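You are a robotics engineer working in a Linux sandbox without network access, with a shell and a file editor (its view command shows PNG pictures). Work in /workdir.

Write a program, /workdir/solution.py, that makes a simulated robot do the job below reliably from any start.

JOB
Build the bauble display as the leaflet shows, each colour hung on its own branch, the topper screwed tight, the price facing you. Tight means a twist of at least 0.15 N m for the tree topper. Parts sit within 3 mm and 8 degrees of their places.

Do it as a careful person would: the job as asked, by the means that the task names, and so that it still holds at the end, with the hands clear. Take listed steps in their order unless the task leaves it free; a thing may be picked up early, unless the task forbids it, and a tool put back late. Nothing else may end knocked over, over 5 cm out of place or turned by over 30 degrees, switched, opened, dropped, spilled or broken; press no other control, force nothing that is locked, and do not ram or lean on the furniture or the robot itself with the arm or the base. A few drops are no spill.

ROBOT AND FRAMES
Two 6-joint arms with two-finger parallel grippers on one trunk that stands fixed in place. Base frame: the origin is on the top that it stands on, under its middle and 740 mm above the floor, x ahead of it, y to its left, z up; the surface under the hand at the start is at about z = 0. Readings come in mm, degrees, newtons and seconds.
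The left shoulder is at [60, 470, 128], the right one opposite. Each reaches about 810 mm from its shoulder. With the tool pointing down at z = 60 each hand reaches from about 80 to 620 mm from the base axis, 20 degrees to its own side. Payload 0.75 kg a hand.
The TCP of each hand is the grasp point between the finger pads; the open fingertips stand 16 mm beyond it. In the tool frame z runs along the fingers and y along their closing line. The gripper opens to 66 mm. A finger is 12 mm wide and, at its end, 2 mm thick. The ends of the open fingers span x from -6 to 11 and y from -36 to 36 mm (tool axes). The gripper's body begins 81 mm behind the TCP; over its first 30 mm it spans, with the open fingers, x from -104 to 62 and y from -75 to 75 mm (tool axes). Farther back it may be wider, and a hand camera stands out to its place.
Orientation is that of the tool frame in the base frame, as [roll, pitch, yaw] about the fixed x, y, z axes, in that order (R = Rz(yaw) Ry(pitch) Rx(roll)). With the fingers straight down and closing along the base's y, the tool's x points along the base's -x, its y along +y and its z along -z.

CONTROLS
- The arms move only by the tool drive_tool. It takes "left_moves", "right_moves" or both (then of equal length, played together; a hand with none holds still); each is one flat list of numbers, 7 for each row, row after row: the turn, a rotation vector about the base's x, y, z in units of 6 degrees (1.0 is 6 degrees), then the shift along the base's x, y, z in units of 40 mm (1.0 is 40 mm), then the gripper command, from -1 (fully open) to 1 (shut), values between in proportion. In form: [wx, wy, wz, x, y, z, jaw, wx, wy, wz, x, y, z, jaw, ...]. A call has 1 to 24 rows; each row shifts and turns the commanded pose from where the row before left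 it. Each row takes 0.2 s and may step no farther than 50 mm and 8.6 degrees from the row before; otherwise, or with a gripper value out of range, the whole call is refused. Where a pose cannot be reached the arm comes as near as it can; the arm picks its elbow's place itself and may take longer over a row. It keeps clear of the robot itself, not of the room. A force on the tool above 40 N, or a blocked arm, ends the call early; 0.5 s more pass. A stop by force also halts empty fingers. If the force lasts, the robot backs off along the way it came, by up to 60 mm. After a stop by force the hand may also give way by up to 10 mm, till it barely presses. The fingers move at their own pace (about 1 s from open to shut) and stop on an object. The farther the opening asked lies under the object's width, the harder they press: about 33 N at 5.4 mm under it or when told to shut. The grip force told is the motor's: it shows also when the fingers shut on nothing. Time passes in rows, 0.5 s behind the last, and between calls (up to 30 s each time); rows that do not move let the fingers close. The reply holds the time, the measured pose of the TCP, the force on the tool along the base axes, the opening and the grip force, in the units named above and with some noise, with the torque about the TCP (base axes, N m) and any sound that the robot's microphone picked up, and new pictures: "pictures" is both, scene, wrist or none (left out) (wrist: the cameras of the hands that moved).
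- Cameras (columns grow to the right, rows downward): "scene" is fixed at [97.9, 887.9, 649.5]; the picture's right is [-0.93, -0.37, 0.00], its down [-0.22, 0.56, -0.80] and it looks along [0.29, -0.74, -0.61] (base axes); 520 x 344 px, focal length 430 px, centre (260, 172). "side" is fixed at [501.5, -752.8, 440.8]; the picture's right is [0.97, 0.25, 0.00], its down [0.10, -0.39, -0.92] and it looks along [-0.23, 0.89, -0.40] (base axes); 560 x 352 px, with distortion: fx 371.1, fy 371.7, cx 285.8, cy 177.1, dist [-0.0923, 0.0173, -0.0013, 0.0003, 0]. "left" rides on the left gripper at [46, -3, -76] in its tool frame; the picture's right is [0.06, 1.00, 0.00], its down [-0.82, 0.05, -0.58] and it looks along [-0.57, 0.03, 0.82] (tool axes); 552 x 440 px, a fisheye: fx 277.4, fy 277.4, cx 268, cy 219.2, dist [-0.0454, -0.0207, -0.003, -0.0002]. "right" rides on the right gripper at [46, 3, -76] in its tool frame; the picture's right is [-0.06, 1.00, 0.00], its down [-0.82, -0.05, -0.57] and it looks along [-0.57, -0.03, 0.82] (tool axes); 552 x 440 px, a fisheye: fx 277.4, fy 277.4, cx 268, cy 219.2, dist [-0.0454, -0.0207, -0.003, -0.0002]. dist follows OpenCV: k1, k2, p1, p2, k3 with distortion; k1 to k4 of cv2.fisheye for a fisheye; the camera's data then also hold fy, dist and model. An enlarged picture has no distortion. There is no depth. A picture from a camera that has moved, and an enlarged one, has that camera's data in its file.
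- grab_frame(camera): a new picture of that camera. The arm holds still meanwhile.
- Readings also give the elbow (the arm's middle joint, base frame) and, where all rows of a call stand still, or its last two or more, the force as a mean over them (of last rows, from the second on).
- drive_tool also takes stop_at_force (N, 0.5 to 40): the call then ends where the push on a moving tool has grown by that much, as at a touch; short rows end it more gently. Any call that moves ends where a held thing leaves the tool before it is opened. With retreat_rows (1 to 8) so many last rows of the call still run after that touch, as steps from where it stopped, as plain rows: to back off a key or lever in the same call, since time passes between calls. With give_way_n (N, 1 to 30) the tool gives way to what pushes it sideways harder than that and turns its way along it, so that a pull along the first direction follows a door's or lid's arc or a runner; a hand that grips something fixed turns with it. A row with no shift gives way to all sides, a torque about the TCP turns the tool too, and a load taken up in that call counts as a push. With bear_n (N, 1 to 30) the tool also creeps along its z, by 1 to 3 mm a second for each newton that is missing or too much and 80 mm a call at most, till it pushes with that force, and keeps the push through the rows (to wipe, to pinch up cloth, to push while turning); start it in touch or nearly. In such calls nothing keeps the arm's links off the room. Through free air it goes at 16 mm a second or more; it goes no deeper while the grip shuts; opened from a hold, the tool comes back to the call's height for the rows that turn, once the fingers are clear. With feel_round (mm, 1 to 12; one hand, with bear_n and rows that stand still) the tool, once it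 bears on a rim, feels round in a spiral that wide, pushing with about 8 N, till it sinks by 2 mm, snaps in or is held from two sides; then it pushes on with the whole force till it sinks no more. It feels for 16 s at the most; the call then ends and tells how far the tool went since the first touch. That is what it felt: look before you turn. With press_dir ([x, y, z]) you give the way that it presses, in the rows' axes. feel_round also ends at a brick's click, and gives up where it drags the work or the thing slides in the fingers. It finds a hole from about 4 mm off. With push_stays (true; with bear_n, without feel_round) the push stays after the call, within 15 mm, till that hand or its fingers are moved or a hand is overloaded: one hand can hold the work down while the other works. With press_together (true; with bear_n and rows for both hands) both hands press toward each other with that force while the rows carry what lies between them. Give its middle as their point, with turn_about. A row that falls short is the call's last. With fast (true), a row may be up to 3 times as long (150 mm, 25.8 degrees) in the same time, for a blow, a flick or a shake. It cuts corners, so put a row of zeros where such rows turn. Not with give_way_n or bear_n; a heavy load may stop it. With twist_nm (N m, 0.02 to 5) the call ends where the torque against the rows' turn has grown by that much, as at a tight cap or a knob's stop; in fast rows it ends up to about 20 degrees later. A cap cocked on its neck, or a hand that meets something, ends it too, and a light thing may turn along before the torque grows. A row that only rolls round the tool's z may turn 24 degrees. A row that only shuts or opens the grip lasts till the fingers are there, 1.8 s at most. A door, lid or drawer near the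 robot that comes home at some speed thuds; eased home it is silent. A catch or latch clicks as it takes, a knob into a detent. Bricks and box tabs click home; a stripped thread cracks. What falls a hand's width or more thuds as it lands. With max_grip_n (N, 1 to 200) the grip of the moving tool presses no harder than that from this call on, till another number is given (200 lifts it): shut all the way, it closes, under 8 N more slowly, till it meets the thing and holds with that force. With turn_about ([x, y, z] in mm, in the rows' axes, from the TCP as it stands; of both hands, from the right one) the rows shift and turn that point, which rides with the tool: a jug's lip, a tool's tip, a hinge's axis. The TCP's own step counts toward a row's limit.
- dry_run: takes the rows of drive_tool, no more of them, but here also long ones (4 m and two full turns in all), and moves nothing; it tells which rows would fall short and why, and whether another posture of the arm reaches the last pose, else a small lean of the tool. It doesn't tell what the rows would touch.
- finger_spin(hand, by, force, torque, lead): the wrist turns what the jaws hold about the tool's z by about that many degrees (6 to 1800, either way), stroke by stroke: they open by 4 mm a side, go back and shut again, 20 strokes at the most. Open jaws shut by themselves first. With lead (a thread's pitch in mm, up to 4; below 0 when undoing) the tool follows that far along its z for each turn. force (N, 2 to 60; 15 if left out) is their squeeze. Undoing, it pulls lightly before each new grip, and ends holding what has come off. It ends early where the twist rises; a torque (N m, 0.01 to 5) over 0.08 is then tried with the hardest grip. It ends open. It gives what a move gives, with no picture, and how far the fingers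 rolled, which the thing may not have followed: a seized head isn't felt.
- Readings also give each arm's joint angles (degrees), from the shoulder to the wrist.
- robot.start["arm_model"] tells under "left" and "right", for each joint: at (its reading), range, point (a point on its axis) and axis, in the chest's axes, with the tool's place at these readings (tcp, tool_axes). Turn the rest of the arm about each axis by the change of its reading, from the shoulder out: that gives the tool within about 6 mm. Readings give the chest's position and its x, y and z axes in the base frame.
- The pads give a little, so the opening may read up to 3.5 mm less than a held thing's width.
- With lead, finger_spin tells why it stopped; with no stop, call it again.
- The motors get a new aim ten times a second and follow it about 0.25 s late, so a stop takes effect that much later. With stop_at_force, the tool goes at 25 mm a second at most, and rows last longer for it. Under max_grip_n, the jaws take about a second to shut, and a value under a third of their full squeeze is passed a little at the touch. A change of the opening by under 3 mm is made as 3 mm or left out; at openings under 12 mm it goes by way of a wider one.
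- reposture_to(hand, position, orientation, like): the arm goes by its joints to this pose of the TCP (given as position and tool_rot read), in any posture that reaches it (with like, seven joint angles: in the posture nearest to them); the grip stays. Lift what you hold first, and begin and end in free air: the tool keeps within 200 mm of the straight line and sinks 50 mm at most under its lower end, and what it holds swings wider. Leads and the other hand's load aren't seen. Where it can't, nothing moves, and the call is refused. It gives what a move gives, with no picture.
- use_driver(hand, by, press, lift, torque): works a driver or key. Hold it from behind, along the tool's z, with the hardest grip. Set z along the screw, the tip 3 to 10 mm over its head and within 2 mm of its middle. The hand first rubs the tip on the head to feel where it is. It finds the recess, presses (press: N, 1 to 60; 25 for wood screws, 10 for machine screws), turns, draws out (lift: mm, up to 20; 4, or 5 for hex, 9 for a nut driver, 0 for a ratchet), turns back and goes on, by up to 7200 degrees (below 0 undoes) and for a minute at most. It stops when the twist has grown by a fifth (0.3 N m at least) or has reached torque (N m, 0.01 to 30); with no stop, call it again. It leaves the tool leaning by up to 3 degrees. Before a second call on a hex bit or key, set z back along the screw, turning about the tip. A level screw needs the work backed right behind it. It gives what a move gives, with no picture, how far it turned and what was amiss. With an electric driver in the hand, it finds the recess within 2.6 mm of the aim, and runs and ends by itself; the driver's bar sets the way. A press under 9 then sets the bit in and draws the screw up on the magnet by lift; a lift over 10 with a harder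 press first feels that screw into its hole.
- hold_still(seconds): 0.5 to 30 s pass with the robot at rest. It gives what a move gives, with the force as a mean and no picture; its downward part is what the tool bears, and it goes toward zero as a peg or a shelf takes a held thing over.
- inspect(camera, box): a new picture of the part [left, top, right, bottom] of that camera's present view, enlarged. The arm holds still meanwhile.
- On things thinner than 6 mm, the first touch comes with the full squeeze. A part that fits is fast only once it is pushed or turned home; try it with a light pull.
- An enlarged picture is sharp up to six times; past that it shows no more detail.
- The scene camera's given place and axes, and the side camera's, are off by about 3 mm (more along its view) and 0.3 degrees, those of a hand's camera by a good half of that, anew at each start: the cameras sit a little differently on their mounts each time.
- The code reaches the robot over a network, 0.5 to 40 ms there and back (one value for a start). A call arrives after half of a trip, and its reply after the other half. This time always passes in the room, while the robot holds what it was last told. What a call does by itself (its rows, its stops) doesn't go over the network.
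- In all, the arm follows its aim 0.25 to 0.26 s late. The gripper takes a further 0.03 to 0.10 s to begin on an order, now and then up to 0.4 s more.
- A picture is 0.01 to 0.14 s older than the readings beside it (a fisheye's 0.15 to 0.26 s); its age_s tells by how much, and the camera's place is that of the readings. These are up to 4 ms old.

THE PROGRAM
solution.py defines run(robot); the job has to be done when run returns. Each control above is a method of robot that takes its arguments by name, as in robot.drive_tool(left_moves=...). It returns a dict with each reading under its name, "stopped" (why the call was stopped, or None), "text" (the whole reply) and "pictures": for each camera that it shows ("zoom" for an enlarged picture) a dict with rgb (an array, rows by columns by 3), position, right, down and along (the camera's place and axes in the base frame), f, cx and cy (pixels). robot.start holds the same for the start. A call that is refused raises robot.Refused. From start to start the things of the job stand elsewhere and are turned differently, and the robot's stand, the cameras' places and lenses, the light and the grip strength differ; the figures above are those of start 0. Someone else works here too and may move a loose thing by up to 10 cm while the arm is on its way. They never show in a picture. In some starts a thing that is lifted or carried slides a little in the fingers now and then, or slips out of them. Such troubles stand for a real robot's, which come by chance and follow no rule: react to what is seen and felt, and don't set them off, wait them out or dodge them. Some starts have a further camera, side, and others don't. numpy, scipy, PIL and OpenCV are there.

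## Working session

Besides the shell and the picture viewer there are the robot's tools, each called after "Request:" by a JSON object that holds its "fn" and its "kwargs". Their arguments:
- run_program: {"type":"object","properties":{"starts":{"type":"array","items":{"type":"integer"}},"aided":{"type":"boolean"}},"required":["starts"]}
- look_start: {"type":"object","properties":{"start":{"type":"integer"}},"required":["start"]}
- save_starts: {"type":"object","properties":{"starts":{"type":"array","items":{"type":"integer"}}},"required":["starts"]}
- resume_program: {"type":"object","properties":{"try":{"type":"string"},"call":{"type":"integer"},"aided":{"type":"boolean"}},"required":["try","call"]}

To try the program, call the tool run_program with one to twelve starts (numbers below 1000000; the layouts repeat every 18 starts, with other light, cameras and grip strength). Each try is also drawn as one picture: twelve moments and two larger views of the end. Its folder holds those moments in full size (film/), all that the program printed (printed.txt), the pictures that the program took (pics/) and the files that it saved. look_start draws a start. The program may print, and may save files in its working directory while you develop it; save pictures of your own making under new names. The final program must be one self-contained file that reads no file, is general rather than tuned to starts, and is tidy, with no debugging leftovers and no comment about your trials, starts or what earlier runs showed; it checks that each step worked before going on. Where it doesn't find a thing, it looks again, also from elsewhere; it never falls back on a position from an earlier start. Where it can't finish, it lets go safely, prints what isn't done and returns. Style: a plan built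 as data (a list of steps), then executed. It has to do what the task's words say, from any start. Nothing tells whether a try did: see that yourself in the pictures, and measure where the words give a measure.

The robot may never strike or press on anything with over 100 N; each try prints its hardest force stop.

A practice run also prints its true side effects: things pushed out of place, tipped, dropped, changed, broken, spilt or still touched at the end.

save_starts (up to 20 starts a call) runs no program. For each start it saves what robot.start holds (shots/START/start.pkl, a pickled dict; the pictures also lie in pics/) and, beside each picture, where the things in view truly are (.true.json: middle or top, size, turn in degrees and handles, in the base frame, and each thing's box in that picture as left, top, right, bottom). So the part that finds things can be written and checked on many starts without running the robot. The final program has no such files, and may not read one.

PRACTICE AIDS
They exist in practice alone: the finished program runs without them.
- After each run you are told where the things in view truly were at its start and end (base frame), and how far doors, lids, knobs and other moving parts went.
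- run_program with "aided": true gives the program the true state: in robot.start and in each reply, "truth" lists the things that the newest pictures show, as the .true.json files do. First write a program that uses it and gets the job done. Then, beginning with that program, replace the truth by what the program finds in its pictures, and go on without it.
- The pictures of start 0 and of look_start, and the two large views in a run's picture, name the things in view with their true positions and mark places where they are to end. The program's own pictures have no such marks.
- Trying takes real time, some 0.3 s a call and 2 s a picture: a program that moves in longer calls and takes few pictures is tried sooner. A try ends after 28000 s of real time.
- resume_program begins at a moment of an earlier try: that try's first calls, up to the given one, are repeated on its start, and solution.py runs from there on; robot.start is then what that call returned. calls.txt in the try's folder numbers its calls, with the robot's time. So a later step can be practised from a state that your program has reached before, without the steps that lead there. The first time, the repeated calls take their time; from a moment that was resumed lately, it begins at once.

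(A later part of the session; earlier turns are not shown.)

```bash
cd /workdir && cat src/c_vision.py src/d_models.py
```

```text
# ---------------------------------------------------------------- pictures

def ramp(x, zero, one):
    return np.clip((x - zero) / (one - zero), 0, 1)


# How much a pixel looks like each material, from its redness u, blueness v and lightness l,
# all as logarithms and measured against the table top.
MATERIALS = {
    "brass": lambda u, v, l: ramp(v, -0.27, -0.5) * ramp(u, -0.05, 0.08) * ramp(u, 0.9, 0.7),
    "green": lambda u, v, l: ramp(u, -0.05, -0.25) * ramp(v, 0.1, -0.03),
    "brown": lambda u, v, l: ramp(u, 0.04, 0.11) * ramp(u, 0.55, 0.4) * ramp(u + v, -0.08, -0.02) * ramp(v, 0.08, 0.0) * ramp(l, -0.1, -0.4),
    "wood": lambda u, v, l: ramp(u, 0.03, 0.09) * ramp(u, 0.45, 0.3) * ramp(v, -0.06, -0.15) * ramp(v, -0.55, -0.4) * ramp(l, -0.7, -0.3),
    "bead": lambda u, v, l: ramp(u, 0.03, 0.09) * ramp(u, 0.45, 0.3) * ramp(v, -0.06, -0.15) * ramp(v, -0.55, -0.4) * ramp(l, -1.6, -1.1),
    "marble": lambda u, v, l: ramp(l + 3 * v, -0.2, 0.5) * ramp(np.abs(u), 0.1, 0.05),
    "red": lambda u, v, l: ramp(u, 0.45, 0.75) * ramp(v - 0.2 * u, 0.08, -0.04),
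    "pink": lambda u, v, l: ramp(u, 0.2, 0.4) * ramp(v - 0.2 * u, -0.04, 0.08),
    "blue": lambda u, v, l: ramp(u, -0.05, -0.25) * ramp(v, 0.05, 0.2),
    "gold": lambda u, v, l: ramp(u, -0.05, 0.0) * ramp(u, 0.14, 0.09) * ramp(v, -0.03, -0.07) * ramp(v, -0.4, -0.3) * ramp(l, -1.2, -0.8),
    "plywood": lambda u, v, l: ramp(u, 0.04, 0.12) * ramp(u, 0.6, 0.45) * ramp(v, -0.03, -0.12) * ramp(v, -0.55, -0.4),
    "reddish": lambda u, v, l: ramp(u, 0.3, 0.55),
    "mirror": lambda u, v, l: np.maximum(ramp(u, 0.5, 0.7), ramp(u, -0.1, -0.3) * ramp(v, 0.05, 0.2)),
    "dark": lambda u, v, l: ramp(l, 0.2, -2.0),
}


def table_tint(rgb):
    """The colour of the table and the wall, which fill most of a wide picture."""
    c = rgb[::3, ::3].reshape(-1, 3) + 1.0
    u, v = np.log(c[:, 0] / c[:, 1]), np.log(c[:, 2] / c[:, 1])
    plain = (c[:, 1] > 60) & (np.abs(u) < 0.3) & (v > -0.45) & (v < 0.1)
    return np.exp([np.median(u[plain]), 0, np.median(v[plain])])


def sample(image, uv):
    xy = np.ascontiguousarray(uv, np.float32).reshape(-1, uv.shape[-2], 2)
    out = [cv2.remap(image, xy[k:k + 30000], None, cv2.INTER_LINEAR, borderMode=cv2.BORDER_REPLICATE) for k in range(0, len(xy), 30000)]
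    return np.concatenate(out).reshape(uv.shape[:-1] + image.shape[2:])


def camera_pose(data):
    axes = np.array([data["right"], data["down"], data["along"]], float).T
    return pose(data["position"], Rotation.from_matrix(axes).as_matrix())


def in_sight(eye, points, cover):
    """Which of some points an eye sees past some cover, given as (shapes, place, margin)."""
    clear = np.ones(len(points), bool)
    for shapes, place, margin in cover:
        back = inverse(place)
        there = carry(back, points)
        for shape in shapes:
            clear[clear] = ~shape.hides(carry(back, eye), there[clear], margin)
    return clear


class Picture:
    """A picture with its lens, its camera's pose, and what of the robot covers part of it."""

    def __init__(self, data, tint, camera=None, cover=()):
        self.camera, self.cover = camera_pose(data) if camera is None else camera, list(cover)
        self.f, self.centre = data["f"], np.array([data["cx"], data["cy"]]) - 0.5
        self.dist = data["dist"] if data.get("model") == "fisheye" else None
        self.colour = cv2.GaussianBlur(data["rgb"].astype(np.float32), (0, 0), 0.7) / tint.astype(np.float32)
        self.size = np.array(self.colour.shape[1::-1])
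        logs = np.log(self.colour + 6)
        u, v, green = logs[..., 0] - logs[..., 1], logs[..., 2] - logs[..., 1], logs[..., 1]
        plain = (np.abs(u) < 0.04) & (np.abs(v) < 0.04) & (green > np.log(70))
        level = np.median(green[plain]) if plain.mean() > 0.05 else np.log(140)
        self.features, self.maps = (u, v, green - level), {}
        self.unclaimed = np.ones(green.shape, np.float32)

    def material(self, name):
        if name not in self.maps:
            self.maps[name] = MATERIALS[name](*self.features).astype(np.float32)
        return self.maps[name]

    def bent(self, angle):
        return angle * (1 + sum(k * angle ** (2 * i + 2) for i, k in enumerate(self.dist)))

    def project(self, points):
        """Pixels of points given in the camera's frame."""
        if self.dist is None:
            return self.centre + self.f * points[:, :2] / np.maximum(points[:, 2:], 1e-3)
        r = np.linalg.norm(points[:, :2], axis=1, keepdims=True) + 1e-9
        return self.centre + self.f * points[:, :2] / r * self.bent(np.minimum(np.arctan2(r, points[:, 2:]), 1.3))

    def rays(self, uv):
        xy = (np.atleast_2d(uv) - self.centre) / self.f
        if self.dist is not None:
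            r, angles = np.linalg.norm(xy, axis=1, keepdims=True) + 1e-9, np.linspace(0, 1.3, 200)
            xy = xy / r * np.tan(np.interp(r, self.bent(angles), angles))
        return unit(np.c_[xy, np.ones(len(xy))])

    def shows(self, points, border=4):
        uv = self.project(points)
        return (unit(points)[:, 2] > 0.5) & np.all((uv > border) & (uv < self.size - 1 - border), axis=1)

    def share_in_view(self, points):
        """The share of some points of the room that lie in the picture, clear of the robot."""
        points = carry(inverse(self.camera), points)
        return (self.shows(points) & in_sight(np.zeros(3), points, self.cover)).mean()

    def claim(self, shapes, place):
        """Marks the pixels of a thing that has been found, so that they don't count for another."""
        seen = inverse(self.camera) @ place
        for shape in shapes:
            points = carry(seen, shape.outline(inverse(seen)[:3, 3], 4.0)[0])
            if len(points) > 2 and points[:, 2].min() > 20:
                hull = cv2.convexHull(np.round(self.project(points)).astype(np.int32))
                cv2.fillConvexPoly(self.unclaimed, hull, 0)
                cv2.polylines(self.unclaimed, [hull], True, 0, 7)


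# ---------------------------------------------------------------- fitting shapes to pictures

class Outline:
    """Points on the edges of a body that a picture should show."""

    def __init__(self, picture, shapes, place, others, gap=4.0):
        eye = inverse(place)[:3, 3]
        parts, names = [], []
        for shape in shapes:
            if shape.material is None:
                continue
            spacing = max(0.15, gap * np.linalg.norm(shape.a.reshape(-1, 3).mean(0) - eye) / picture.f)
            points, tangents, out, rim = shape.outline(eye, spacing)
            keep = picture.shows(carry(place, points))
            for other in shapes:
                if other is not shape and keep.any():
                    beyond = (rim[keep, None] & (other.material == shape.material)) * (points[keep] - eye)
                    keep[keep] = ~other.hides(eye, points[keep] + beyond, -0.05)
            parts.append(np.c_[points, tangents, out, rim][keep])
            names += [shape.material] * int(keep.sum())
        table = np.vstack(parts)
        keep = in_sight(np.zeros(3), carry(place, table[:, :3]), others)
        table, self.names = table[keep], np.array(names)[keep]
        self.picture, self.points, self.rim = picture, table[:, :3], table[:, 9] > 0
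        self.uv = self.pixels(place)
        self.tolerance = np.clip(0.3 * picture.f / np.linalg.norm(self.points - eye, axis=1), 1, 2)
        along = unit(self.pixels(place, 0.05 * table[:, 3:6]) - self.uv)
        self.normals = along[:, ::-1] * [1, -1]
        self.normals *= np.where(((self.pixels(place, 0.05 * table[:, 6:9]) - self.uv) * self.normals).sum(1) < 0, -1, 1)[:, None]

    def pixels(self, place, offset=0.0):
        return self.picture.project(carry(place, self.points + offset))

    def edges(self, reach):
        """For each point the offset of the likeliest edge along its normal, and a weight."""
        steps = np.arange(-reach - 3, reach + 3.1, 0.5)
        uv = self.uv[:, None] + steps[:, None] * self.normals[:, None]
        side = self.normals[:, None, ::-1] * [1.2, -1.2]
        colour = sum(sample(self.picture.colour, uv + k * side) for k in (-1, 0, 1)) / 3
        change = np.linalg.norm(colour[:, 2:] - colour[:, :-2], axis=2)
        slope, level = change[:, 4:-4], colour[:, 6:-6].mean(2) + 25
        peak = (slope[:, 1:-1] >= slope[:, :-2]) & (slope[:, 1:-1] > slope[:, 2:])
        trust = ramp(slope[:, 1:-1] / level, 0.015, 0.09) * peak
        for name in set(self.names):
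            rows = self.names == name
            m = sample(self.picture.material(name), uv[rows])
            inner, outer = m[:, 2:-10], m[:, 10:-2]
            if name in ("dark", "marble"):
                trust[rows] *= ramp(inner - outer, 0.0, 0.1)
            elif name == "plywood":
                trust[rows] *= 0.3 + 0.7 * inner
            elif name == "mirror":
                trust[rows] = (ramp((slope[:, 1:-1] - change[:, 10:]) / level, 0.01, 0.06) * peak)[rows] * (1 - 0.9 * outer)
            else:
                trust[rows] *= np.where(self.rim[rows, None], 0.15 * inner + 0.85 * ramp(inner - outer, 0, 0.4), np.minimum(inner, outer))
        offsets = steps[6:-6]
        score = trust * np.exp(-0.8 * (offsets / reach) ** 2) * (slope[:, 1:-1] / (slope.max(1, keepdims=True) + 1e-6)) ** 0.3
        rows, best = np.arange(len(score)), score.argmax(1)
        a, b, c = slope[rows, best], slope[rows, best + 1], slope[rows, best + 2]
        return offsets[best] + 0.25 * np.clip((c - a) / (2 * b - a - c + 1e-6), -1, 1), trust[rows, best]

    def slide(self, reach, turns=(0,)):
        """The shift and turn in the picture that best lays the outline on its materials."""
        blur = max(1.5, reach / 16)
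        grid = np.array(list(product(np.arange(-reach, reach + 1, blur), repeat=2)))
        chosen = np.flatnonzero(self.rim)[::max(1, int(self.rim.sum()) // 150)]
        middle, best = self.uv.mean(0), (-np.inf, self.uv)
        slopes = {}
        for name in set(self.names[chosen]):
            smooth = cv2.GaussianBlur(self.picture.material(name), (0, 0), blur)
            slopes[name] = np.dstack(np.gradient(smooth)[::-1])
        for angle in turns:
            R = rot_z(angle)[:2, :2]
            uv, score = middle + (self.uv - middle) @ R.T, np.zeros(len(grid))
            for name, slope in slopes.items():
                rows = chosen[self.names[chosen] == name]
                score -= (sample(slope, uv[rows] + grid[:, None]) * (self.normals[rows] @ R.T)).sum((1, 2))
            score *= 1 - 0.15 * (grid ** 2).sum(1) / reach ** 2
            if score.max() > best[0]:
                best = (score.max(), uv + grid[score.argmax()])
        return best[1]


class Fit:
    """Finds the numbers x for which layout(x) explains some pictures.

    layout(x) lists, for each picture, (picture, targets, cover): targets are (shapes, place) pairs to
    be matched, cover are (shapes, place, margin) that may hide them; a place is in the camera's frame.
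    """

    def __init__(self, layout, spread, start=0.0, slide=0, turns=(0,), reaches=(10, 6, 4, 2.5, 2)):
        spread = np.asarray(spread, float)
        self.layout, self.prior = layout, np.linalg.inv(spread) if spread.ndim == 2 else np.diag(spread ** -2.0)
        self.x, self.information = np.zeros(len(spread)) + start, self.prior
        self.support, self.counts = [], []
        if slide:
            outlines, slopes = self.linear()
            for outline, J in zip(outlines, slopes):
                if outline.rim.sum() > 10:
                    moved = (outline.slide(slide, turns) - outline.uv).ravel()
                    A, w = J.reshape(-1, len(self.x)), 3.0 / len(J)
                    self.information = self.information + w * A.T @ A
                    self.x = self.x + np.linalg.solve(self.information, w * A.T @ (moved - A @ self.x))
        for reach in reaches:
            self.refine(reach)

    def places(self, x):
        return [place for _, targets, _ in self.layout(x) for _, place in targets]

    def linear(self):
        outlines = [Outline(picture, shapes, place, [(s, p, 0.3) for k, (s, p) in enumerate(targets) if k != i] + list(cover))
                    for picture, targets, cover in self.layout(self.x) for i, (shapes, place) in enumerate(targets)]
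        varied = [self.places(self.x + 0.01 * e) for e in np.eye(len(self.x))]
        return outlines, [np.stack([o.pixels(v[k]) - o.uv for v in varied], axis=2) / 0.01 for k, o in enumerate(outlines)]

    def refine(self, reach):
        self.outlines, slopes = self.linear()
        self.counts = [len(o.uv) for o in self.outlines]
        self.support = [0.0] * len(self.counts)
        if not sum(self.counts):
            return
        A = np.vstack([np.einsum("nk,nkx->nx", o.normals, J) for o, J in zip(self.outlines, slopes)])
        offsets, trust = np.hstack([o.edges(reach) for o in self.outlines if len(o.uv)])
        step = np.zeros(len(self.x))
        for scale in np.geomspace(reach, max(0.5, reach / 5), 6):
            w = trust / (1 + ((offsets - A @ step) / scale) ** 2) ** 2 / max(1.5, reach / 2) ** 2
            self.information = self.prior + (A.T * w) @ A
            step = np.linalg.solve(self.information, (A.T * w) @ offsets - self.prior @ self.x)
        self.x = self.x + step
        self.found = (np.abs(offsets - A @ step) < np.hstack([o.tolerance for o in self.outlines])) & (trust > 0.25)
        self.support = [part.mean() if len(part) else 0.0 for part in np.split(self.found, np.cumsum(self.counts)[:-1])]

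    def doubt(self):
        return np.sqrt(np.diag(np.linalg.inv(self.information)))


def fit_body(pictures, shapes, place, spread, cover=(), **options):
    """The pose near a guess at which some shapes lie on their edges in some pictures."""
    eyes = [inverse(picture.camera) for picture in pictures]
    hidden = [picture.cover + [(other, eye @ at, 0.5) for other, at in cover] for picture, eye in zip(pictures, eyes)]
    fit = Fit(lambda x: [(picture, [(shapes, eye @ nudged(place, x))], others) for picture, eye, others in zip(pictures, eyes, hidden)],
              spread, **options)
    return nudged(place, fit.x), fit


def best_fit(pictures, shapes, place, spread, cover, slide, enough, turns=(0,)):
    """Like fit_body, but where too little of the outline is found it tries again from farther off."""
    fits = []
    for options in (dict(), dict(slide=slide / 2, turns=turns), dict(slide=slide, turns=turns)):
        fits.append(fit_body(pictures, shapes, place, spread, cover, reaches=(14, 10, 6, 4, 2.5, 2), **options))
        if min(fits[-1][1].support) > enough:
            break
    return max(fits, key=lambda found: np.dot(found[1].support, found[1].counts))


def likeness(picture, probes, places):
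    """For each of some poses, how well a part's probes show their materials."""
    seen, score = inverse(picture.camera) @ places, 1.0
    for material, share, points in probes:
        points = (points @ seen[:, :3, :3].transpose(0, 2, 1) + seen[:, None, :3, 3]).reshape(-1, 3)
        values = sample(picture.material(material) * picture.unclaimed, picture.project(points).reshape(len(places), -1, 2))
        score = score * (values * picture.shows(points).reshape(values.shape)).mean(1) / share
    return score


def sightings(picture, kind, rests, spots, most):
    """The likeliest poses of a part that rests in one of some ways at one of some spots."""
    material, _, points = kind.probes[0]
    places = np.tile(rests[0], (len(spots), 1, 1))
    places[:, :2, 3] += spots
    core = carry(inverse(rests[0]), ring(5, 0, 5) + [0, 0, carry(rests[0], points)[:, 2].mean()])
    spots = spots[likeness(picture, [(material, 1, core)], places) > 0.1]
    if not len(spots):
        return []
    places = np.tile(np.array(rests), (len(spots), 1, 1, 1))
    places[:, :, :2, 3] += spots[:, None]
    places = places.reshape(-1, 4, 4)
    score = np.hstack([likeness(picture, kind.probes, part) for part in np.array_split(places, 1 + len(places) // 20000)])
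    found = []
    while score.max() > 0.35 and len(found) < most:
        near = np.linalg.norm(places[:, :2, 3] - places[score.argmax(), :2, 3], axis=1) < 20
        best = np.flatnonzero(near & (score > 0.93 * score.max()))
        found.append(places[best[np.linalg.norm(places[best, :2, 3] - places[best, :2, 3].mean(0), axis=1).argmin()]])
        score[near] = 0
    return found


# ---------------------------------------------------------------- the hand's shape

WIDEST = 66.0
PAD = np.array([3.4, 0.0, 16.0])
PALM = Body([block((-35, -75, -100), (22, 75, -79)), block((20, -9, -93), (63, 9, -71)),
             block((-105, -28, -150), (-55, 28, -108)), block((-60, -32, -200), (28, 32, -100))], 12)


def finger(sign, width, sections, material=None):
    """A finger from its cross sections: (z, least x, most x, inner y, outer y)."""
    return Solid([(x, sign * (width / 2 + y), z) for z, x0, x1, y0, y1 in sections for x in (x0, x1) for y in (y0, y1)],
                 material, creases=False)


@lru_cache(None)
def fingers(width):
    sections = [(16, -2, 8.5, 0, 2), (-52, -29, 31, 2.5, 25), (-80, -20, 20, 3.5, 25)]
    return Body([finger(sign, width, sections) for sign in (1, -1)], 8)


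def fingertips(width):
    return [finger(sign, width, [(16, -1.4, 7.6, 0, 1.6), (0, -7.6, 11, 1.2, 7.2)], "dark") for sign in (1, -1)]


# ---------------------------------------------------------------- the kit

BASE_TOP, POST_TOP, STUD_TOP = 30.0, 269.0, 283.0
ROD, BEAD = 3.3, 6.0
SLOT = np.array([0.0, -48.0, BASE_TOP])
POST = Body([Solid(np.vstack([rectangle(4, 4, BASE_TOP), rectangle(4, 4, 265), rectangle(2.9, 2.9, POST_TOP)]), "brass", creases=False),
             lathe([(2.9, POST_TOP), (2.9, STUD_TOP - 1.5), (2.0, STUD_TOP)], "brass", 16)])
SLAB = Body([Solid(np.vstack([rectangle(65, 65, 0, 4), rectangle(65, 65, BASE_TOP - 0.1, 4)])),
             Face(rectangle(65, 65, BASE_TOP, 4), (0, 0, 1), "marble"),
             Face(rectangle(15.3, 2.2, BASE_TOP, centre=SLOT[:2]), (0, 0, 1))], 8)


def spun(step, rest=pose(), whole=360):
    return [upright(0, 0, 0, yaw) @ rest for yaw in np.arange(0, whole, step)]


class Grip:
    """The tool's pose on a part that has a point between the pads, some way behind their ends; span is the part's width there."""

    def __init__(self, span, point, azimuth, tilt, depth, roll=0.0, frame=pose()):
        self.tool = frame @ pose(point, pointing(azimuth, tilt) @ rot_z(roll)) @ pose((0, 0, depth) - PAD)
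        self.span, self.opening = span, span + (18 if span > 10 else 13)


class Kind:
    """Every kind of part tells:

    body: its shapes.
    half: half the length of the post that it covers.
    probes: (material, share, points), where that share of the points shows the material from any side.
    crisp: the share of its outline that a picture may be expected to show.
    slide: how far a picture may move it in the hand without good reason.
    standing, lying: its poses at the origin as it is laid out, and as it may be after a fall.
    symmetries, flips: turns about its upright, and end over end, that leave it the same.
    grips, loose_grips: ways to hold it, for fitting it and for merely standing it elsewhere.
    """
    half, crisp, slide = 0.0, 0.6, 3.0
    lying, loose_grips = [], []
    symmetries, flips = [pose()], [pose()]


class Sleeve(Kind):
    crisp, symmetries, flips = 0.85, spun(10), [pose(), pose(R=rot_x(180))]

    def __init__(self, height):
        self.half = half = height / 2
        self.body = Body([lathe([(11, -half), (11, half)], "brown"),
                          Face(ring(6.3, half, 16), (0, 0, 1)), Face(ring(6.3, -half, 16), (0, 0, -1))])
        self.probes = [("brown", 0.9, np.vstack([ring(7, z, 4) for z in np.linspace(3 - half, half - 8, 5)]))]
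        self.standing, self.lying = [pose((0, 0, half))], spun(15, pose((0, 0, 11), rot_y(90)), 180)
        self.grips = [Grip(22, (0, 0, half - 11), azimuth, 49, 9) for azimuth in range(0, 360, 10)]
        self.loose_grips = [Grip(22, (0, 0, half - 11), azimuth, tilt, 9, roll)
                            for azimuth in range(0, 360, 15) for tilt, roll in ((0, 0), (25, 0), (60, 0), (35, 180), (45, 180))]


class Branch(Kind):
    half, crisp, symmetries = 7.0, 0.75, spun(180)
    standing = spun(2, pose((0, 0, 7)), 180)

    def __init__(self, hangers):
        self.hangers = hangers
        beads = np.array([(side * (x + d), 0, 0) for side in (1, -1) for x in hangers for d in (-13, 13)], float)
        self.end = beads[:, 0].max()
        shapes = [block((-12, -12, -7), (12, 12, 7), "green")] + [Rod((12 * s, 0, 0), (self.end * s, 0, 0), ROD, "green") for s in (1, -1)]
        shapes += [ball(bead, BEAD, "bead") for bead in beads] + [Face(rectangle(4.15, 4.15, z), (0, 0, z / 7)) for z in (7, -7)]
        self.body = Body(shapes)
        rod = [(side * x, 0, 0) for side in (1, -1) for x in (20, *hangers)]
        self.probes = [("green", 0.9, np.vstack([rectangle(8, 8, 3), rod])), ("wood", 0.9, beads)]
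        self.grips = [Grip(24, (-5, 0, 3.5), 0, 47, 6, frame=end) for end in self.symmetries]
        self.deep_grips = [Grip(24, (0, 0, 0), 0, 48, 11, frame=end) for end in self.symmetries]
        self.loose_grips = [Grip(24, (0, 0, 3.5), 0, tilt, 6, frame=end) for end in self.symmetries for tilt in (0, 15, 30, 45)]
        self.loose_grips += [Grip(2 * ROD, (x, 0, 0), 0, tilt, 2.5, frame=end @ pose(R=rot_x(aside)))
                             for end in self.symmetries for x in (-24, 24) for aside in (20, -20) for tilt in (0, 20)]


class Topper(Kind):
    body = Body([lathe([(12, 0), (12, 10), (8, 12.5)], "brass"),
                 lathe([(8, 12.5), (14, 18), (16.7, 26), (15, 33.5), (5, 47.3)], "brass", 20),
                 lathe([(5, 47.3), (7.3, 52.5), (3.9, 58)], "brass", 16), lathe([(3.9, 58), (0.9, 82)], "brass", 12)])
    probes = [("brass", 0.85, np.vstack([ring(8, 4, 4), ring(12, 26, 6), [(0, 0, 40), (0, 0, 52), (0, 0, 62)]]))]
    standing, lying, symmetries = [pose()], spun(15, pose((-26, 0, 12), rot_y(80))), spun(10)
    grips = [Grip(33, (0, 0, 27), azimuth, 32, 10) for azimuth in range(0, 360, 10)]
    loose_grips = [Grip(33, (0, 0, 27), azimuth, tilt, 10, roll)
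                   for azimuth in range(0, 360, 15) for tilt, roll in ((0, 0), (45, 0), (60, 0), (32, 180), (45, 180))]


ARC = np.array([0.0, 0.0, 51.0])
HOOK = np.array([(x, 0, z) for x, z in [(0, 26), (0, 32.5), (-7.5, 40.5), (-7.5, 51), (-5.3, 56.3), (0, 58.5), (5.3, 56.3), (7.5, 51), (7.5, 49.3)]])


class Bauble(Kind):
    """Its hook opens toward +x."""
    slide, standing = 0.4, [upright(0, 0, 27, 90)]
    lying = [T for roll in (90, -90) for T in spun(20, pose((0, 0, 20), rot_y(109) @ rot_z(roll)))]
    grips = [Grip(1.6, ARC, 180, tilt, -2.5) for tilt in (41, 38, 44, 48, 53)]

    def __init__(self, colour):
        shapes = [ball((0, 0, 0), 20, "mirror"), lathe([(7.2, 18.5), (6, 26.2)], "brass", 12)]
        self.body = Body(shapes + [Rod(a, b, 0.8, "brass") for a, b in zip(HOOK, HOOK[1:])])
        self.probes = [(colour, 0.7 if colour == "red" else 0.5, np.vstack([ring(14, 0, 12), ring(8, -8, 4)])),
                       ("brass", 0.5, np.vstack([ring(4, 25, 6), ring(5, 21, 6)]))]


TAB = 8.0


class Tag(Kind):
    """Its price is on the side of -y, and its cut edges are dark."""
    plate = rectangle(29, 16, 0, 4, (0, TAB + 16))[:, [0, 2, 1]]
    body = Body([Solid(np.vstack([plate - (0, 2, 0), plate + (0, 2, 0)])), block((-15, -2, 0), (15, 2, TAB)),
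                 Face(plate - (0, 2, 0), (0, -1, 0), "plywood"), Face(plate + (0, 2, 0), (0, 1, 0), "plywood"),
                 Face([(x * s, y * s, z) for s in (1, -1) for x, y, z in ((25, -2, 40), (28.8, -2, 37.4), (28.8, 2, 37.4), (25, 2, 40))], (0, 0, 1))])
    probes = [("reddish", 0.3, np.array(list(product(range(-16, 17, 4), [-2.0], (19, 24, 29))))),
              ("plywood", 0.9, np.array([(x, -2, z) for x in (-25, 25) for z in (14, 24, 34)] + [(x, -2, 37.5) for x in (-15, 0, 15)]))]
    standing = spun(10, pose((0, 0, 4.5)))
    lying = [T for face in (90, -90) for T in spun(10, pose((0, 0, 2), rot_x(face)) @ pose((0, 0, -24)))]
    grips = [Grip(4, (-8, 0, 21), 0, tilt, 8, roll, end) for end, tilt, roll in product(spun(180), (28, 34, 22, 40), (0, 180))]


KIT = [("longest branch", Branch((65, 122)), 1), ("long branch", Branch((98,)), 1),
       ("short branch", Branch((74,)), 1), ("shortest branch", Branch((50,)), 1),
       ("long sleeve", Sleeve(75), 1), ("short sleeve", Sleeve(36), 3), ("topper", Topper(), 1),
       ("pink bauble", Bauble("pink"), 2), ("red bauble", Bauble("red"), 4), ("blue bauble", Bauble("blue"), 2),
       ("gold bauble", Bauble("gold"), 2), ("price tag", Tag(), 1)]


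class Thing:
    """A part, with what is known of its pose: its place in the room, in the hand, or its seat on the base.

    home is the place from which it was first taken, goal the seat that it is being brought to, and
    tried lists the hand's poses in which it has been reached for.
    """

    def __init__(self, name, kind):
        self.name, self.kind, self.body, self.tried = name, kind, kind.body, []
        self.place = self.in_hand = self.seat = self.home = self.goal = None

    @property
    def lost(self):
        return self.place is None and self.in_hand is None


SPOTS = np.array(list(product(np.arange(90, 580, 2.5), np.arange(-320, 560, 2.5))))


def candidates(pictures, kind, spots, most, fallen):
    """Poses at which some pictures may show a kind of part, each with its picture and with how well its edges show."""
    for picture, rests in product(pictures, [kind.standing] + [kind.lying] * (fallen and len(kind.lying) > 0)):
        for guess in sightings(picture, kind, rests, spots, most):
            if isinstance(kind, Tag) and carry(inverse(guess), picture.camera[:3, 3])[1] > 0:
                guess = guess @ upright(0, -4, 0, 180)
            place, fit = fit_body([picture], kind.body.shapes, guess, [5, 5, 1.5, 0.3, 0.3, 12], reaches=(6, 4, 2.5, 2))
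            yield place, picture, fit.support[0] / kind.crisp * picture.share_in_view(kind.body.cloud_at(place)[:, :3])


def recognise(pictures, things, spots=SPOTS, fallen=False):
    """Gives a place to each lost thing that some pictures show well enough; the surest ones claim their pixels first."""
    def take(thing, place):
        thing.place = place
        for picture in pictures:
            picture.claim(thing.body.shapes, place)

    for thing in things:
        if thing.place is not None:
            take(thing, thing.place)
    offers = {}
    for least, thing in product((0.9, 0.75, 0.6), things):
        if not thing.lost:
            continue
        kind = thing.kind
        if kind not in offers:
            offers[kind] = list(candidates(pictures, kind, spots, 3 + sum(other.lost and other.kind is kind for other in things), fallen))
        rated = [(edges * min(1, likeness(picture, kind.probes, place[None])[0]) ** 2, place) for place, picture, edges in offers[kind]]
        for score, place in sorted(rated, key=lambda pair: -pair[0]):
            cloud = kind.body.cloud_at(place)
            if score > least and all(other.body.gap(other.place, cloud) > -3 for other in things if other.place is not None):
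                take(thing, place)
                break
```

```bash
cd /workdir && cat src/f_cell.py src/g_hands.py
```

```text
# ---------------------------------------------------------------- the robot at its table

TRUNK = Body([Rod((0, 0, 0), (0, 0, 900), 50)])
LEAFLET = Body([Solid([(x + 0.53 * z, y, z) for x in (518, 700) for y in (-140, 400) for z in (0, 280)])], 40)
TALLEST = 95.0
UNSURVEYED = Body([block((200, -800, 0), (800, -340, 88))], 40)
PARKED = {"left": pose((230, 400, 260), pointing(-20, 10)), "right": pose((230, -280, 250), pointing(20, 10))}
SURVEY = {"left": [((360, 410), 0), ((340, 400), -55), ((230, 220), -50), ((400, 280), -30), ((290, 60), -55), ((450, 50), -60)],
          "right": [((290, -190), 45), ((460, -200), 50), ((400, -90), 75), ((330, 30), 65)]}


class Cell:
    def __init__(self, robot):
        self.robot, self.reply = robot, robot.start
        self.left, self.right = Arm(self, "left"), Arm(self, "right")
        self.things = [Thing(name, kind) for name, kind, count in KIT for _ in range(count)]
        self.base, self.leaflet = None, pose()

    def call(self, control, **arguments):
        reply = getattr(self.robot, control)(**arguments)
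        if "left_position" in reply:
            self.reply = reply
            for arm in (self.left, self.right):
                arm.read = read_joints(arm.side, reply)
        return reply

    def loose(self, name):
        """The things of some name that are still to be fitted, the nearest to the left arm first."""
        things = [thing for thing in self.things if thing.name == name and thing.seat is None and thing.place is not None]
        return sorted(things, key=lambda thing: np.linalg.norm(thing.place[:3, 3] - SHOULDER["left"]))

    def fitted(self, name):
        return next(thing for thing in self.things if thing.name == name and thing.seat is not None)

    def room(self, arm, without=(), floor=0.0):
        """As long as a thing is lost, the whole table counts as covered with things."""
        other = self.right if arm is self.left else self.left
        clouds = [TRUNK.cloud] + ([] if other in without else [other.cloud()])
        clouds += [thing.body.cloud_at(thing.place) for thing in self.things
                   if thing.place is not None and thing not in without]
        slabs = [(LEAFLET, self.leaflet), (UNSURVEYED, pose())]
        if self.base is not None:
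            slabs += [] if SLAB in without else [(SLAB, self.base)]
            clouds += [] if POST in without else [POST.cloud_at(self.base)]
        return Room(TALLEST if any(thing.lost for thing in self.things) else floor, slabs, clouds)

    def go_and_see(self, arm, point, distances, azimuths, tilts, spare=25, above=0.1):
        """Takes the first of some views of a point that the arm can get to, and opens empty fingers out of the way."""
        room = self.room(arm)
        for azimuth, distance, tilt in product(azimuths, distances, tilts):
            tool = arm.view(point, distance, azimuth, tilt, above)
            if arm.spare([tool], room, WIDEST, arm.load) > spare:
                arm.travel(tool, room)
                if not arm.held and arm.opening < WIDEST:
                    arm.open_to(WIDEST)
                return True
        return False

    def rise(self):
        """Lifts both hands straight up, above the post if they can."""
        for arm in (self.left, self.right):
            lifts = np.arange(0, STUD_TOP + 45 - arm.tool[2, 3], 10)
            lift = max([0, *(z for z in lifts if arm.posture(shifted(arm.tool, [0, 0, z + 15])) is not None)])
            arm.move(shifted(arm.tool, [0, 0, lift]), 25)

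    def park(self, arm):
        if np.linalg.norm(difference(arm.tool, PARKED[arm.side])) > 15:
            arm.travel(PARKED[arm.side], self.room(arm))

    def move_base(self, place):
        """Stands the base, with all that has been fitted to it, at a new place."""
        self.base = upright(*place[:2, 3], 0, heading(place[:, 0]))
        for thing in self.things:
            if thing.seat is not None:
                thing.place = self.base @ thing.seat

    def seat(self, thing):
        """Notes that a thing has got to its goal."""
        thing.seat, thing.place, thing.goal, thing.tried = thing.goal, self.base @ thing.goal, None, []

    def base_in(self, picture, yaw):
        """The base's pose, turned by about some yaw, from a wide picture: the post is a tall line on a white block."""
        feet = np.array(list(product(np.arange(200, 560, 3.0), np.arange(-200, 400, 3.0), [0])))
        clad = max([BASE_TOP] + [thing.seat[2, 3] + thing.kind.half for thing in self.things if thing.seat is not None and thing.kind.half])

        def seen(materials, points):
            uv = picture.project(carry(inverse(picture.camera), (feet[:, None] + points).reshape(-1, 3)))
            return sample(cv2.GaussianBlur(sum(map(picture.material, materials)), (0, 0), 1.0), uv.reshape(len(feet), -1, 2))

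        line = np.linspace((0, 0, 35), (0, 0, 280), 30)
        post = np.where(line[:, 2] > clad, seen(["brass"], line), seen(["brown", "green"], line)).mean(1)
        foot = feet[(post * (0.2 + seen(["marble"], ring(50, BASE_TOP, 12)).mean(1))).argmax()]
        shapes = SLAB.shapes + (POST.shapes if clad == BASE_TOP else [])
        fits = [fit_body([picture], shapes, upright(*foot, yaw + more), [8, 8, 3, 0.3, 0.3, 10], slide=10) for more in range(-45, 45, 15)]
        place, fit = max(fits, key=lambda found: found[1].support[0])
        note("base in", fit, place[:2, 3], heading(place[:, 0]))
        return upright(*place[:2, 3], 0, yaw + wrap(heading(place[:, 0]) - yaw, 90)) if fit.support[0] > 0.4 else None

    def spot_base(self, cameras=("scene", "side", "left", "right")):
        """The base's rough pose from the first of some cameras that shows it, or None."""
        for camera in [name for name in cameras if name in self.robot.start["pictures"]]:
            data = self.call("grab_frame", camera=camera)["pictures"][camera]
            place = self.base_in(Picture(data, table_tint(data["rgb"])), -90 if self.base is None else heading(self.base[:, 0]))
            if place is not None:
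                return place

    def view_base(self, arm, turns, tilt, spread, spare=25, margin=45):
        """Looks at the base from one of some sides. Tells the picture, the base's pose in it and the fit, or None."""
        azimuths = heading(self.base[:3, 3] - SHOULDER[arm.side]) + np.array(turns)
        if not self.go_and_see(arm, carry(self.base, (0, 0, 130)), (310, 350, 280, 400), azimuths, (tilt, tilt / 2), spare):
            return None
        picture = arm.zoom(carry(self.base, np.vstack([rectangle(65, 65, 0), rectangle(65, 65, BASE_TOP), [(0, 0, STUD_TOP)]])), margin)
        cover = [(thing.body.shapes, thing.place) for thing in self.things if thing.seat is not None]
        cover += [(arm.held.body.shapes, arm.tool @ arm.held.in_hand)] if arm.held else []
        seen, fit = fit_body([picture], SLAB.shapes + POST.shapes, self.base, spread, cover,
                             slide=70, turns=range(-6, 7, 3), reaches=(14, 10, 6, 4, 2.5, 2))
        note("view base", [picture], fit, difference(seen, self.base))
        return (picture, seen, fit) if fit.support[0] > 0.55 else None

    def follow_base(self):
        """Finds the base anew, as it may have been moved."""
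        rough = self.spot_base(("scene", "side"))
        if rough is not None and np.linalg.norm(difference(rough, self.base) * [1, 1, 0, 0, 0, 3]) > 35:
            self.move_base(rough)
        for turned, tilt in ((-30, 10), (30, 30), (0, 20)):
            view = self.view_base(self.left, (turned, turned / 2), tilt, [20, 20, 1.5, 0.3, 0.3, 6])
            if view:
                return self.move_base(view[1])
            for picture in self.overview(self.left, self.base[:2, 3], heading(self.base[:3, 3] - SHOULDER["left"]) + turned, 260):
                rough = self.base_in(picture, heading(self.base[:, 0]))
                self.move_base(self.base if rough is None else rough)
        raise Trouble("the base is nowhere to be seen")

    def calibrate(self, arm, turns):
        """Finds an arm's joint offsets, and with the left arm the base's place, from views of the base."""
        arm.calibrate_mount()
        mount, base, views = arm.mount, self.base, []
        spread = np.r_[[3.0] * 6, [0.7] * 3, [0.2] * 3, [8, 8, 5] if arm is self.left else [1, 1, 0.1]]

        def misses(x):
            at = nudged(base, np.r_[x[12:14], 0, 0, 0, x[14]])
            return np.hstack([weights @ difference(camera @ inverse(forward(arm.side, read + x[:6]) @ nudged(mount, x[6:12])) @ at, seen)
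                              for read, camera, seen, weights in views] + [x / spread])

        for turned, tilt in turns:
            view = self.view_base(arm, turned * np.array([1, 0.8, 0.6, 0.4]), tilt, [20, 20, 20, 4, 4, 4],
                                  25 if views else 33, 20 if len(views) > 1 else 45)
            if view is None:
                continue
            picture, seen, fit = view
            doubt = np.linalg.inv(fit.information) + np.diag([0.5] * 3 + [0.08] * 3) ** 2
            views.append((arm.read, picture.camera, seen, np.linalg.cholesky(np.linalg.inv(doubt)).T))
            x = least_squares(misses, np.zeros(15), loss="soft_l1", f_scale=2.5).x
            arm.offsets, arm.mount = x[:6], nudged(mount, x[6:12])
            if arm is self.left:
                self.base = nudged(base, np.r_[x[12:14], 0, 0, 0, x[14]])
        if len(views) < 3:
            raise Trouble("the %s camera does not see the base well" % arm.side)

    def cover(self, camera, thing, place):
        """What may stand between a camera and a thing at some place."""
        sight = Rod(camera[:3, 3], place[:3, 3], 70)
        bodies = [(other.body, other.place) for other in self.things if other.place is not None and other is not thing]
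        bodies += [(arm.held.body, arm.tool @ arm.held.in_hand) for arm in (self.left, self.right) if arm.held not in (None, thing)]
        bodies += [(POST, self.base), (SLAB, self.base)]
        return [(body.shapes, at) for body, at in bodies if sight.distance(body.cloud_at(at)[:, :3]).min() < 0]

    def overview(self, arm, spot, azimuth, radius=150):
        """A wide picture of the table round a spot, as a list that is empty where the arm can't get there."""
        point = np.array([*spot, 20.0])
        if not self.go_and_see(arm, point, (340, 300, 380), azimuth + np.array([0, -15, 15, -30, 30]), (0, 12), 20, 0.28):
            return []
        return [arm.zoom(point + np.vstack([ring(radius, 0, 8), ring(60, 80, 8)]), 2)]

    def survey(self, arm, turned=0):
        return [picture for spot, azimuth in SURVEY[arm.side] for picture in self.overview(arm, spot, azimuth + turned)]

    def find_all(self, pictures, fallen=False):
        """Finds every loose thing whose place isn't known, with more views as long as one is missing."""
        more = product((25, -25, 0), (self.left, self.right))
        while True:
            recognise(pictures, self.things, fallen=fallen)
            missing = [thing.name for thing in self.things if thing.lost]
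            if not missing:
                return
            turned, arm = next(more, (None, None))
            if arm is None:
                raise Trouble("not found: " + ", ".join(missing))
            pictures = self.survey(arm, turned)
            self.park(arm)

    def prepare(self):
        """Calibrates both arms on the base and finds all the parts. The leaflet can stand no nearer than the tray's far edge."""
        self.rise()
        self.base = self.spot_base()
        if self.base is None:
            raise Trouble("the base is nowhere to be seen")
        self.park(self.right)
        self.calibrate(self.left, [(0, 20), (-45, 5), (-40, 30), (45, 30), (50, 5)])
        pictures = self.survey(self.left)
        self.park(self.left)
        self.calibrate(self.right, [(0, 20), (-35, 25), (35, 5), (30, 35), (-15, 35)])
        pictures += self.survey(self.right)
        self.park(self.right)
        self.find_all(pictures)
        self.leaflet = pose((max(0, self.loose("price tag")[0].place[0, 3] + 40 - LEAFLET.low[0]), 0, 0))

    def find_again(self, thing, arm, spot):
        """Looks for a thing that isn't where it was: first round a spot, then everywhere."""
        thing.place = thing.seat = thing.goal = None
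        for turned in (0, 40, -40):
            recognise(self.overview(arm, spot[:2], heading(spot - SHOULDER[arm.side]) + turned, 190), self.things, fallen=True)
            if not thing.lost:
                note("FOUND", thing.name, thing.place[:3, 3], lean(thing.place))
                return
        self.park(arm)
        self.find_all([], fallen=True)
        note("FOUND", thing.name, thing.place[:3, 3], lean(thing.place))

    def match(self, picture, thing, place, spread, doubt, turns=(0,), least=0.55):
        """The pose of a thing that lies within some millimetres of a guess, or None where too little of its outline shows."""
        scale = picture.f / np.linalg.norm(place[:3, 3] - picture.camera[:3, 3])
        found, fit = fit_body([picture], thing.body.shapes, place, spread, self.cover(picture.camera, thing, place),
                              slide=doubt * scale * (doubt > 2), turns=turns, reaches=(14, 10, 6, 4, 2.5, 2))
        note("match", thing.name, picture, fit, found, place, spread, doubt)
        return found if fit.counts[0] > 15 and fit.support[0] > least * thing.kind.crisp else None

    def close_up(self, arm, thing, place, also=()):
        near = thing.body.cloud[:, :3]
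        points = carry(place, near[np.linalg.norm(near, axis=1) < 85])
        return arm.zoom(np.vstack([points, points.mean(0) + ring(35, 0, 4), *also]), 25)

    def see(self, arm, thing, doubt=10.0):
        """Renews the place of a thing from where the arm stands. Tells whether it is there."""
        found = self.match(self.close_up(arm, thing, thing.place), thing, thing.place, [doubt / 2, doubt / 2, 2, 0.8, 0.8, doubt], doubt)
        if found is not None:
            thing.place = found
        return found is not None

    def miss_of(self, thing, seat, turns=(0, 40, -40)):
        """Goes and sees how far a thing is off a seat on the base. Tells None where it isn't there."""
        arm, place = self.left, self.base @ seat
        for turned in turns:
            azimuths = heading(self.base[:3, 1]) + turned + np.array([0, -15, 15, -30, 30])
            if self.go_and_see(arm, carry(place, (0, 0, 20)), (180, 210, 240, 280), azimuths, (20, 10, 40), 12, 0.2):
                found = self.match(self.close_up(arm, thing, place), thing, place, [3, 3, 3, 6, 6, 3], 8, range(-16, 17, 4))
                if found is not None:
                    return difference(found, place)

    def see_in_hand(self, arm, picture=None):
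        """Renews the pose of the held thing, which can slide and swivel between the pads. Tells whether it is there."""
        thing, tool, pad = arm.held, arm.tool, pose(PAD)
        slip = difference(inverse(pad) @ thing.in_hand @ arm.grip.tool @ pad, pose()) * [1, 0, 1, 0, 1, 0]
        place = tool @ nudged(pad, slip) @ inverse(arm.grip.tool @ pad)
        picture = picture or self.close_up(arm, thing, place)
        for slide, doubt, least in ((thing.kind.slide, 0, 0.9), (3, 0, 0.7), (3, 12, 0.6), (3, 0, 0.4)):
            found = self.match(picture, thing, place, play(place, tool @ pad, [slide, 0.4, slide, 0.8, 4, 0.8]), doubt, least=least)
            if found is not None:
                thing.in_hand = inverse(tool) @ found
                return True
        return False


# ---------------------------------------------------------------- taking and putting down

def strain(arm, tool):
    """Grows as a pose gets awkward: a wrist that is twisted, folded or nearly straight, an elbow that is nearly straight."""
    q = arm.posture(tool)
    if q is None:
        return 99.0
    return abs(q[3]) / 30 + 3 * ramp(abs(q[5]), 90, 165) + 3 * ramp(q[4], 90, 120) + 6 * ramp(abs(q[4]), 25, 5) + 8 * ramp(q[2], 50, 25)


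def backed(tool, distance):
    return tool @ pose((0, 0, -distance))


def standoff(thing, tool):
    """The pose from which the fingers go straight in, with their tips just higher than the thing."""
    cloud = thing.body.cloud_at(thing.place)
    rise = (cloud[:, 2] + cloud[:, 3]).max() + 12 - carry(tool, PAD)[2]
    return backed(tool, float(np.clip(rise / max(0.3, -tool[2, 2]), 38, 85)))


def choose_grip(cell, arm, thing, grips, onward=None):
    """The best grip to take a thing where it is: with room, a clear view, and unlike those tried before.

    onward(thing, grip) tells the room for what follows.
    """
    room, rated = cell.room(arm, [thing], -12), []
    points = thing.body.cloud[np.linalg.norm(thing.body.cloud[:, :3], axis=1) < 60, :3]
    for flip, grip in product(thing.kind.flips, grips):
        place = thing.place @ flip
        tool = place @ grip.tool
        lowest = carry(tool, np.vstack([PALM.cloud[:, :3], fingers(round(grip.opening)).cloud[:, :3]]))[:, 2].min()
        gap = arm.spare([tool, standoff(thing, tool), shifted(tool, [0, 0, 40])], room, grip.opening) if lowest > 0 else 0
        if gap > 1 and onward:
            gap = min(gap, onward(thing, grip))
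        if gap > 1:
            camera = backed(tool, 25) @ arm.mount
            view = in_sight(camera[:3, 3], carry(place, points), [(*part, 1.0) for part in cell.cover(camera, thing, place)]).mean()
            stale = sum(ramp(np.linalg.norm(difference(tool, tried)[3:]), 45, 0) for tried in thing.tried)
            rated.append((min(gap, 12) + 12 * view - 5 * stale - strain(arm, tool) / 2 - 0.002 * len(rated), grip, place))
    if not rated:
        return None
    _, grip, thing.place = max(rated, key=lambda entry: entry[0])
    return grip


def take(cell, arm, thing, grip):
    """One attempt to take a thing. Tells whether the hand has it; if not, its place is known anew."""
    known, arm.grip, arm.opening = thing.place, grip, grip.opening
    arm.travel(standoff(thing, known @ grip.tool), cell.room(arm))
    there = cell.see(arm, thing)
    if there and np.linalg.norm(difference(thing.place, known) * [1, 1, 1, 0, 0, 0.5]) > 12:
        return False
    thing.tried.append(arm.tool)
    if there:
        arm.move(backed(thing.place @ grip.tool, 14), 10)
        there = cell.see(arm, thing, 4)
    if there:
        tool = thing.place @ grip.tool
        miss = arm.settle(tool)
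        arm.close()
        note("take", thing.name, miss, arm.width)
        if arm.pinches():
            thing.home = thing.place if thing.home is None else thing.home
            arm.held, arm.trace, thing.in_hand, thing.place = thing, [], inverse(arm.tool) @ thing.place, None
            arm.move(shifted(tool, [0, 0, 40]), 10)
            if cell.see_in_hand(arm) or arm.width > 0.3:
                arm.trace = []
                return True
            arm.move(tool, 10)
            arm.release(thing.home)
        arm.open_to(grip.opening)
        arm.move(standoff(thing, tool))
        there = cell.see(arm, thing)
    if not there:
        arm.move(standoff(thing, known @ grip.tool))
        cell.find_again(thing, arm, known[:3, 3])
    return False


def check_grip(cell, arm, picture=None):
    if not (arm.pinches() and cell.see_in_hand(arm, picture)):
        raise BadGrip(arm)


def pick(cell, arm, thing, grips, onward=None):
    """Takes a thing by the best of some grips. Tells False where none of them will do."""
    for _ in range(6):
        grip = choose_grip(cell, arm, thing, grips, onward)
        if grip is None:
            return False
        if take(cell, arm, thing, grip):
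            return True
    raise Trouble("the %s hand does not get hold of the %s" % (arm.side, thing.name))


def let_go(arm, place, back=45, opening=None):
    """Opens the hand on a thing that has come to some place, and draws it back along the fingers."""
    arm.release(place, opening)
    arm.trace = []
    arm.move(backed(arm.tool, back), 10)
    arm.trace = []


def handy_place(cell, arm):
    """A pose on the bare table at which an arm can stand what it holds, and the left hand can take it well."""
    thing, kind, left = arm.held, arm.held.kind, cell.left
    room, later = cell.room(arm, [left], -50), cell.room(left, [cell.right], -50)

    def ease(hand, tool, room):
        return min(20, hand.spare([tool, backed(tool, 45), shifted(tool, [0, 0, 40])], room, kind.grips[0].opening)) - 2 * strain(hand, tool)

    rated = []
    for x, y, rest in product(range(170, 460, 30), range(-200, 330, 30), spun(20, kind.standing[0])):
        place = shifted(rest, [x, y, 0])
        cost = strain(arm, place @ inverse(thing.in_hand)) + np.hypot(x - 230, y - 60) / 150
        gap = min(room.gaps(thing.body, place)) if cost < 8 else 0
        if gap > 10:
            tools = sorted((place @ grip.tool for grip in kind.grips[::1 + len(kind.grips) // 12]), key=lambda tool: strain(left, tool))[:4]
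            rated.append((cost + strain(left, tools[0]) - gap / 6, place, tools))
    best = (0, None)
    for _, place, tools in sorted(rated, key=lambda entry: entry[0])[:150]:
        rating = min(ease(arm, place @ inverse(thing.in_hand), room), max(ease(left, tool, later) for tool in tools))
        best = (rating, place) if rating > best[0] + 2 else best
    if best[1] is None:
        raise Trouble("there is no room to put down the " + thing.name)
    return best[1]


def put_down(cell, arm):
    """Stands what a hand holds on the table, or back in the tray that it came from."""
    thing, arm.held.goal = arm.held, None
    place = thing.home if isinstance(thing.kind, (Bauble, Tag)) else handy_place(cell, arm)
    note("dry", arm.side[0], thing.name, place[:2, 3].round(), round(heading(place[:, 0])))
    arm.travel(shifted(place, [0, 0, 35]) @ inverse(thing.in_hand), cell.room(arm))
    cell.see_in_hand(arm)
    arm.move(shifted(place, [0, 0, 6]) @ inverse(thing.in_hand), 10)
    arm.move(shifted(place, [0, 0, -2]) @ inverse(thing.in_hand), 3, free=False)
    let_go(arm, place)


def relay(cell, thing):
    """Has either hand stand a thing where the left one can take it well. Tells whether one could."""
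    for arm, other in ((cell.right, cell.left), (cell.left, cell.right))[::1 if thing.place[1, 3] < 50 else -1]:
        cell.park(other)
        if pick(cell, arm, thing, thing.kind.loose_grips):
            put_down(cell, arm)
            cell.park(cell.right)
            thing.tried = []
            return True
    return False


def fetch(cell, name, onward=None):
    """Gets a loose thing of some name into the left hand, unless it has one, and tells which."""
    left = cell.left
    for _ in range(4):
        if left.held or any(pick(cell, left, thing, thing.kind.grips, onward) for thing in cell.loose(name)):
            return left.held
        if not any(relay(cell, thing) for thing in cell.loose(name)):
            break
    raise Trouble("there is no room to take the " + name)
```

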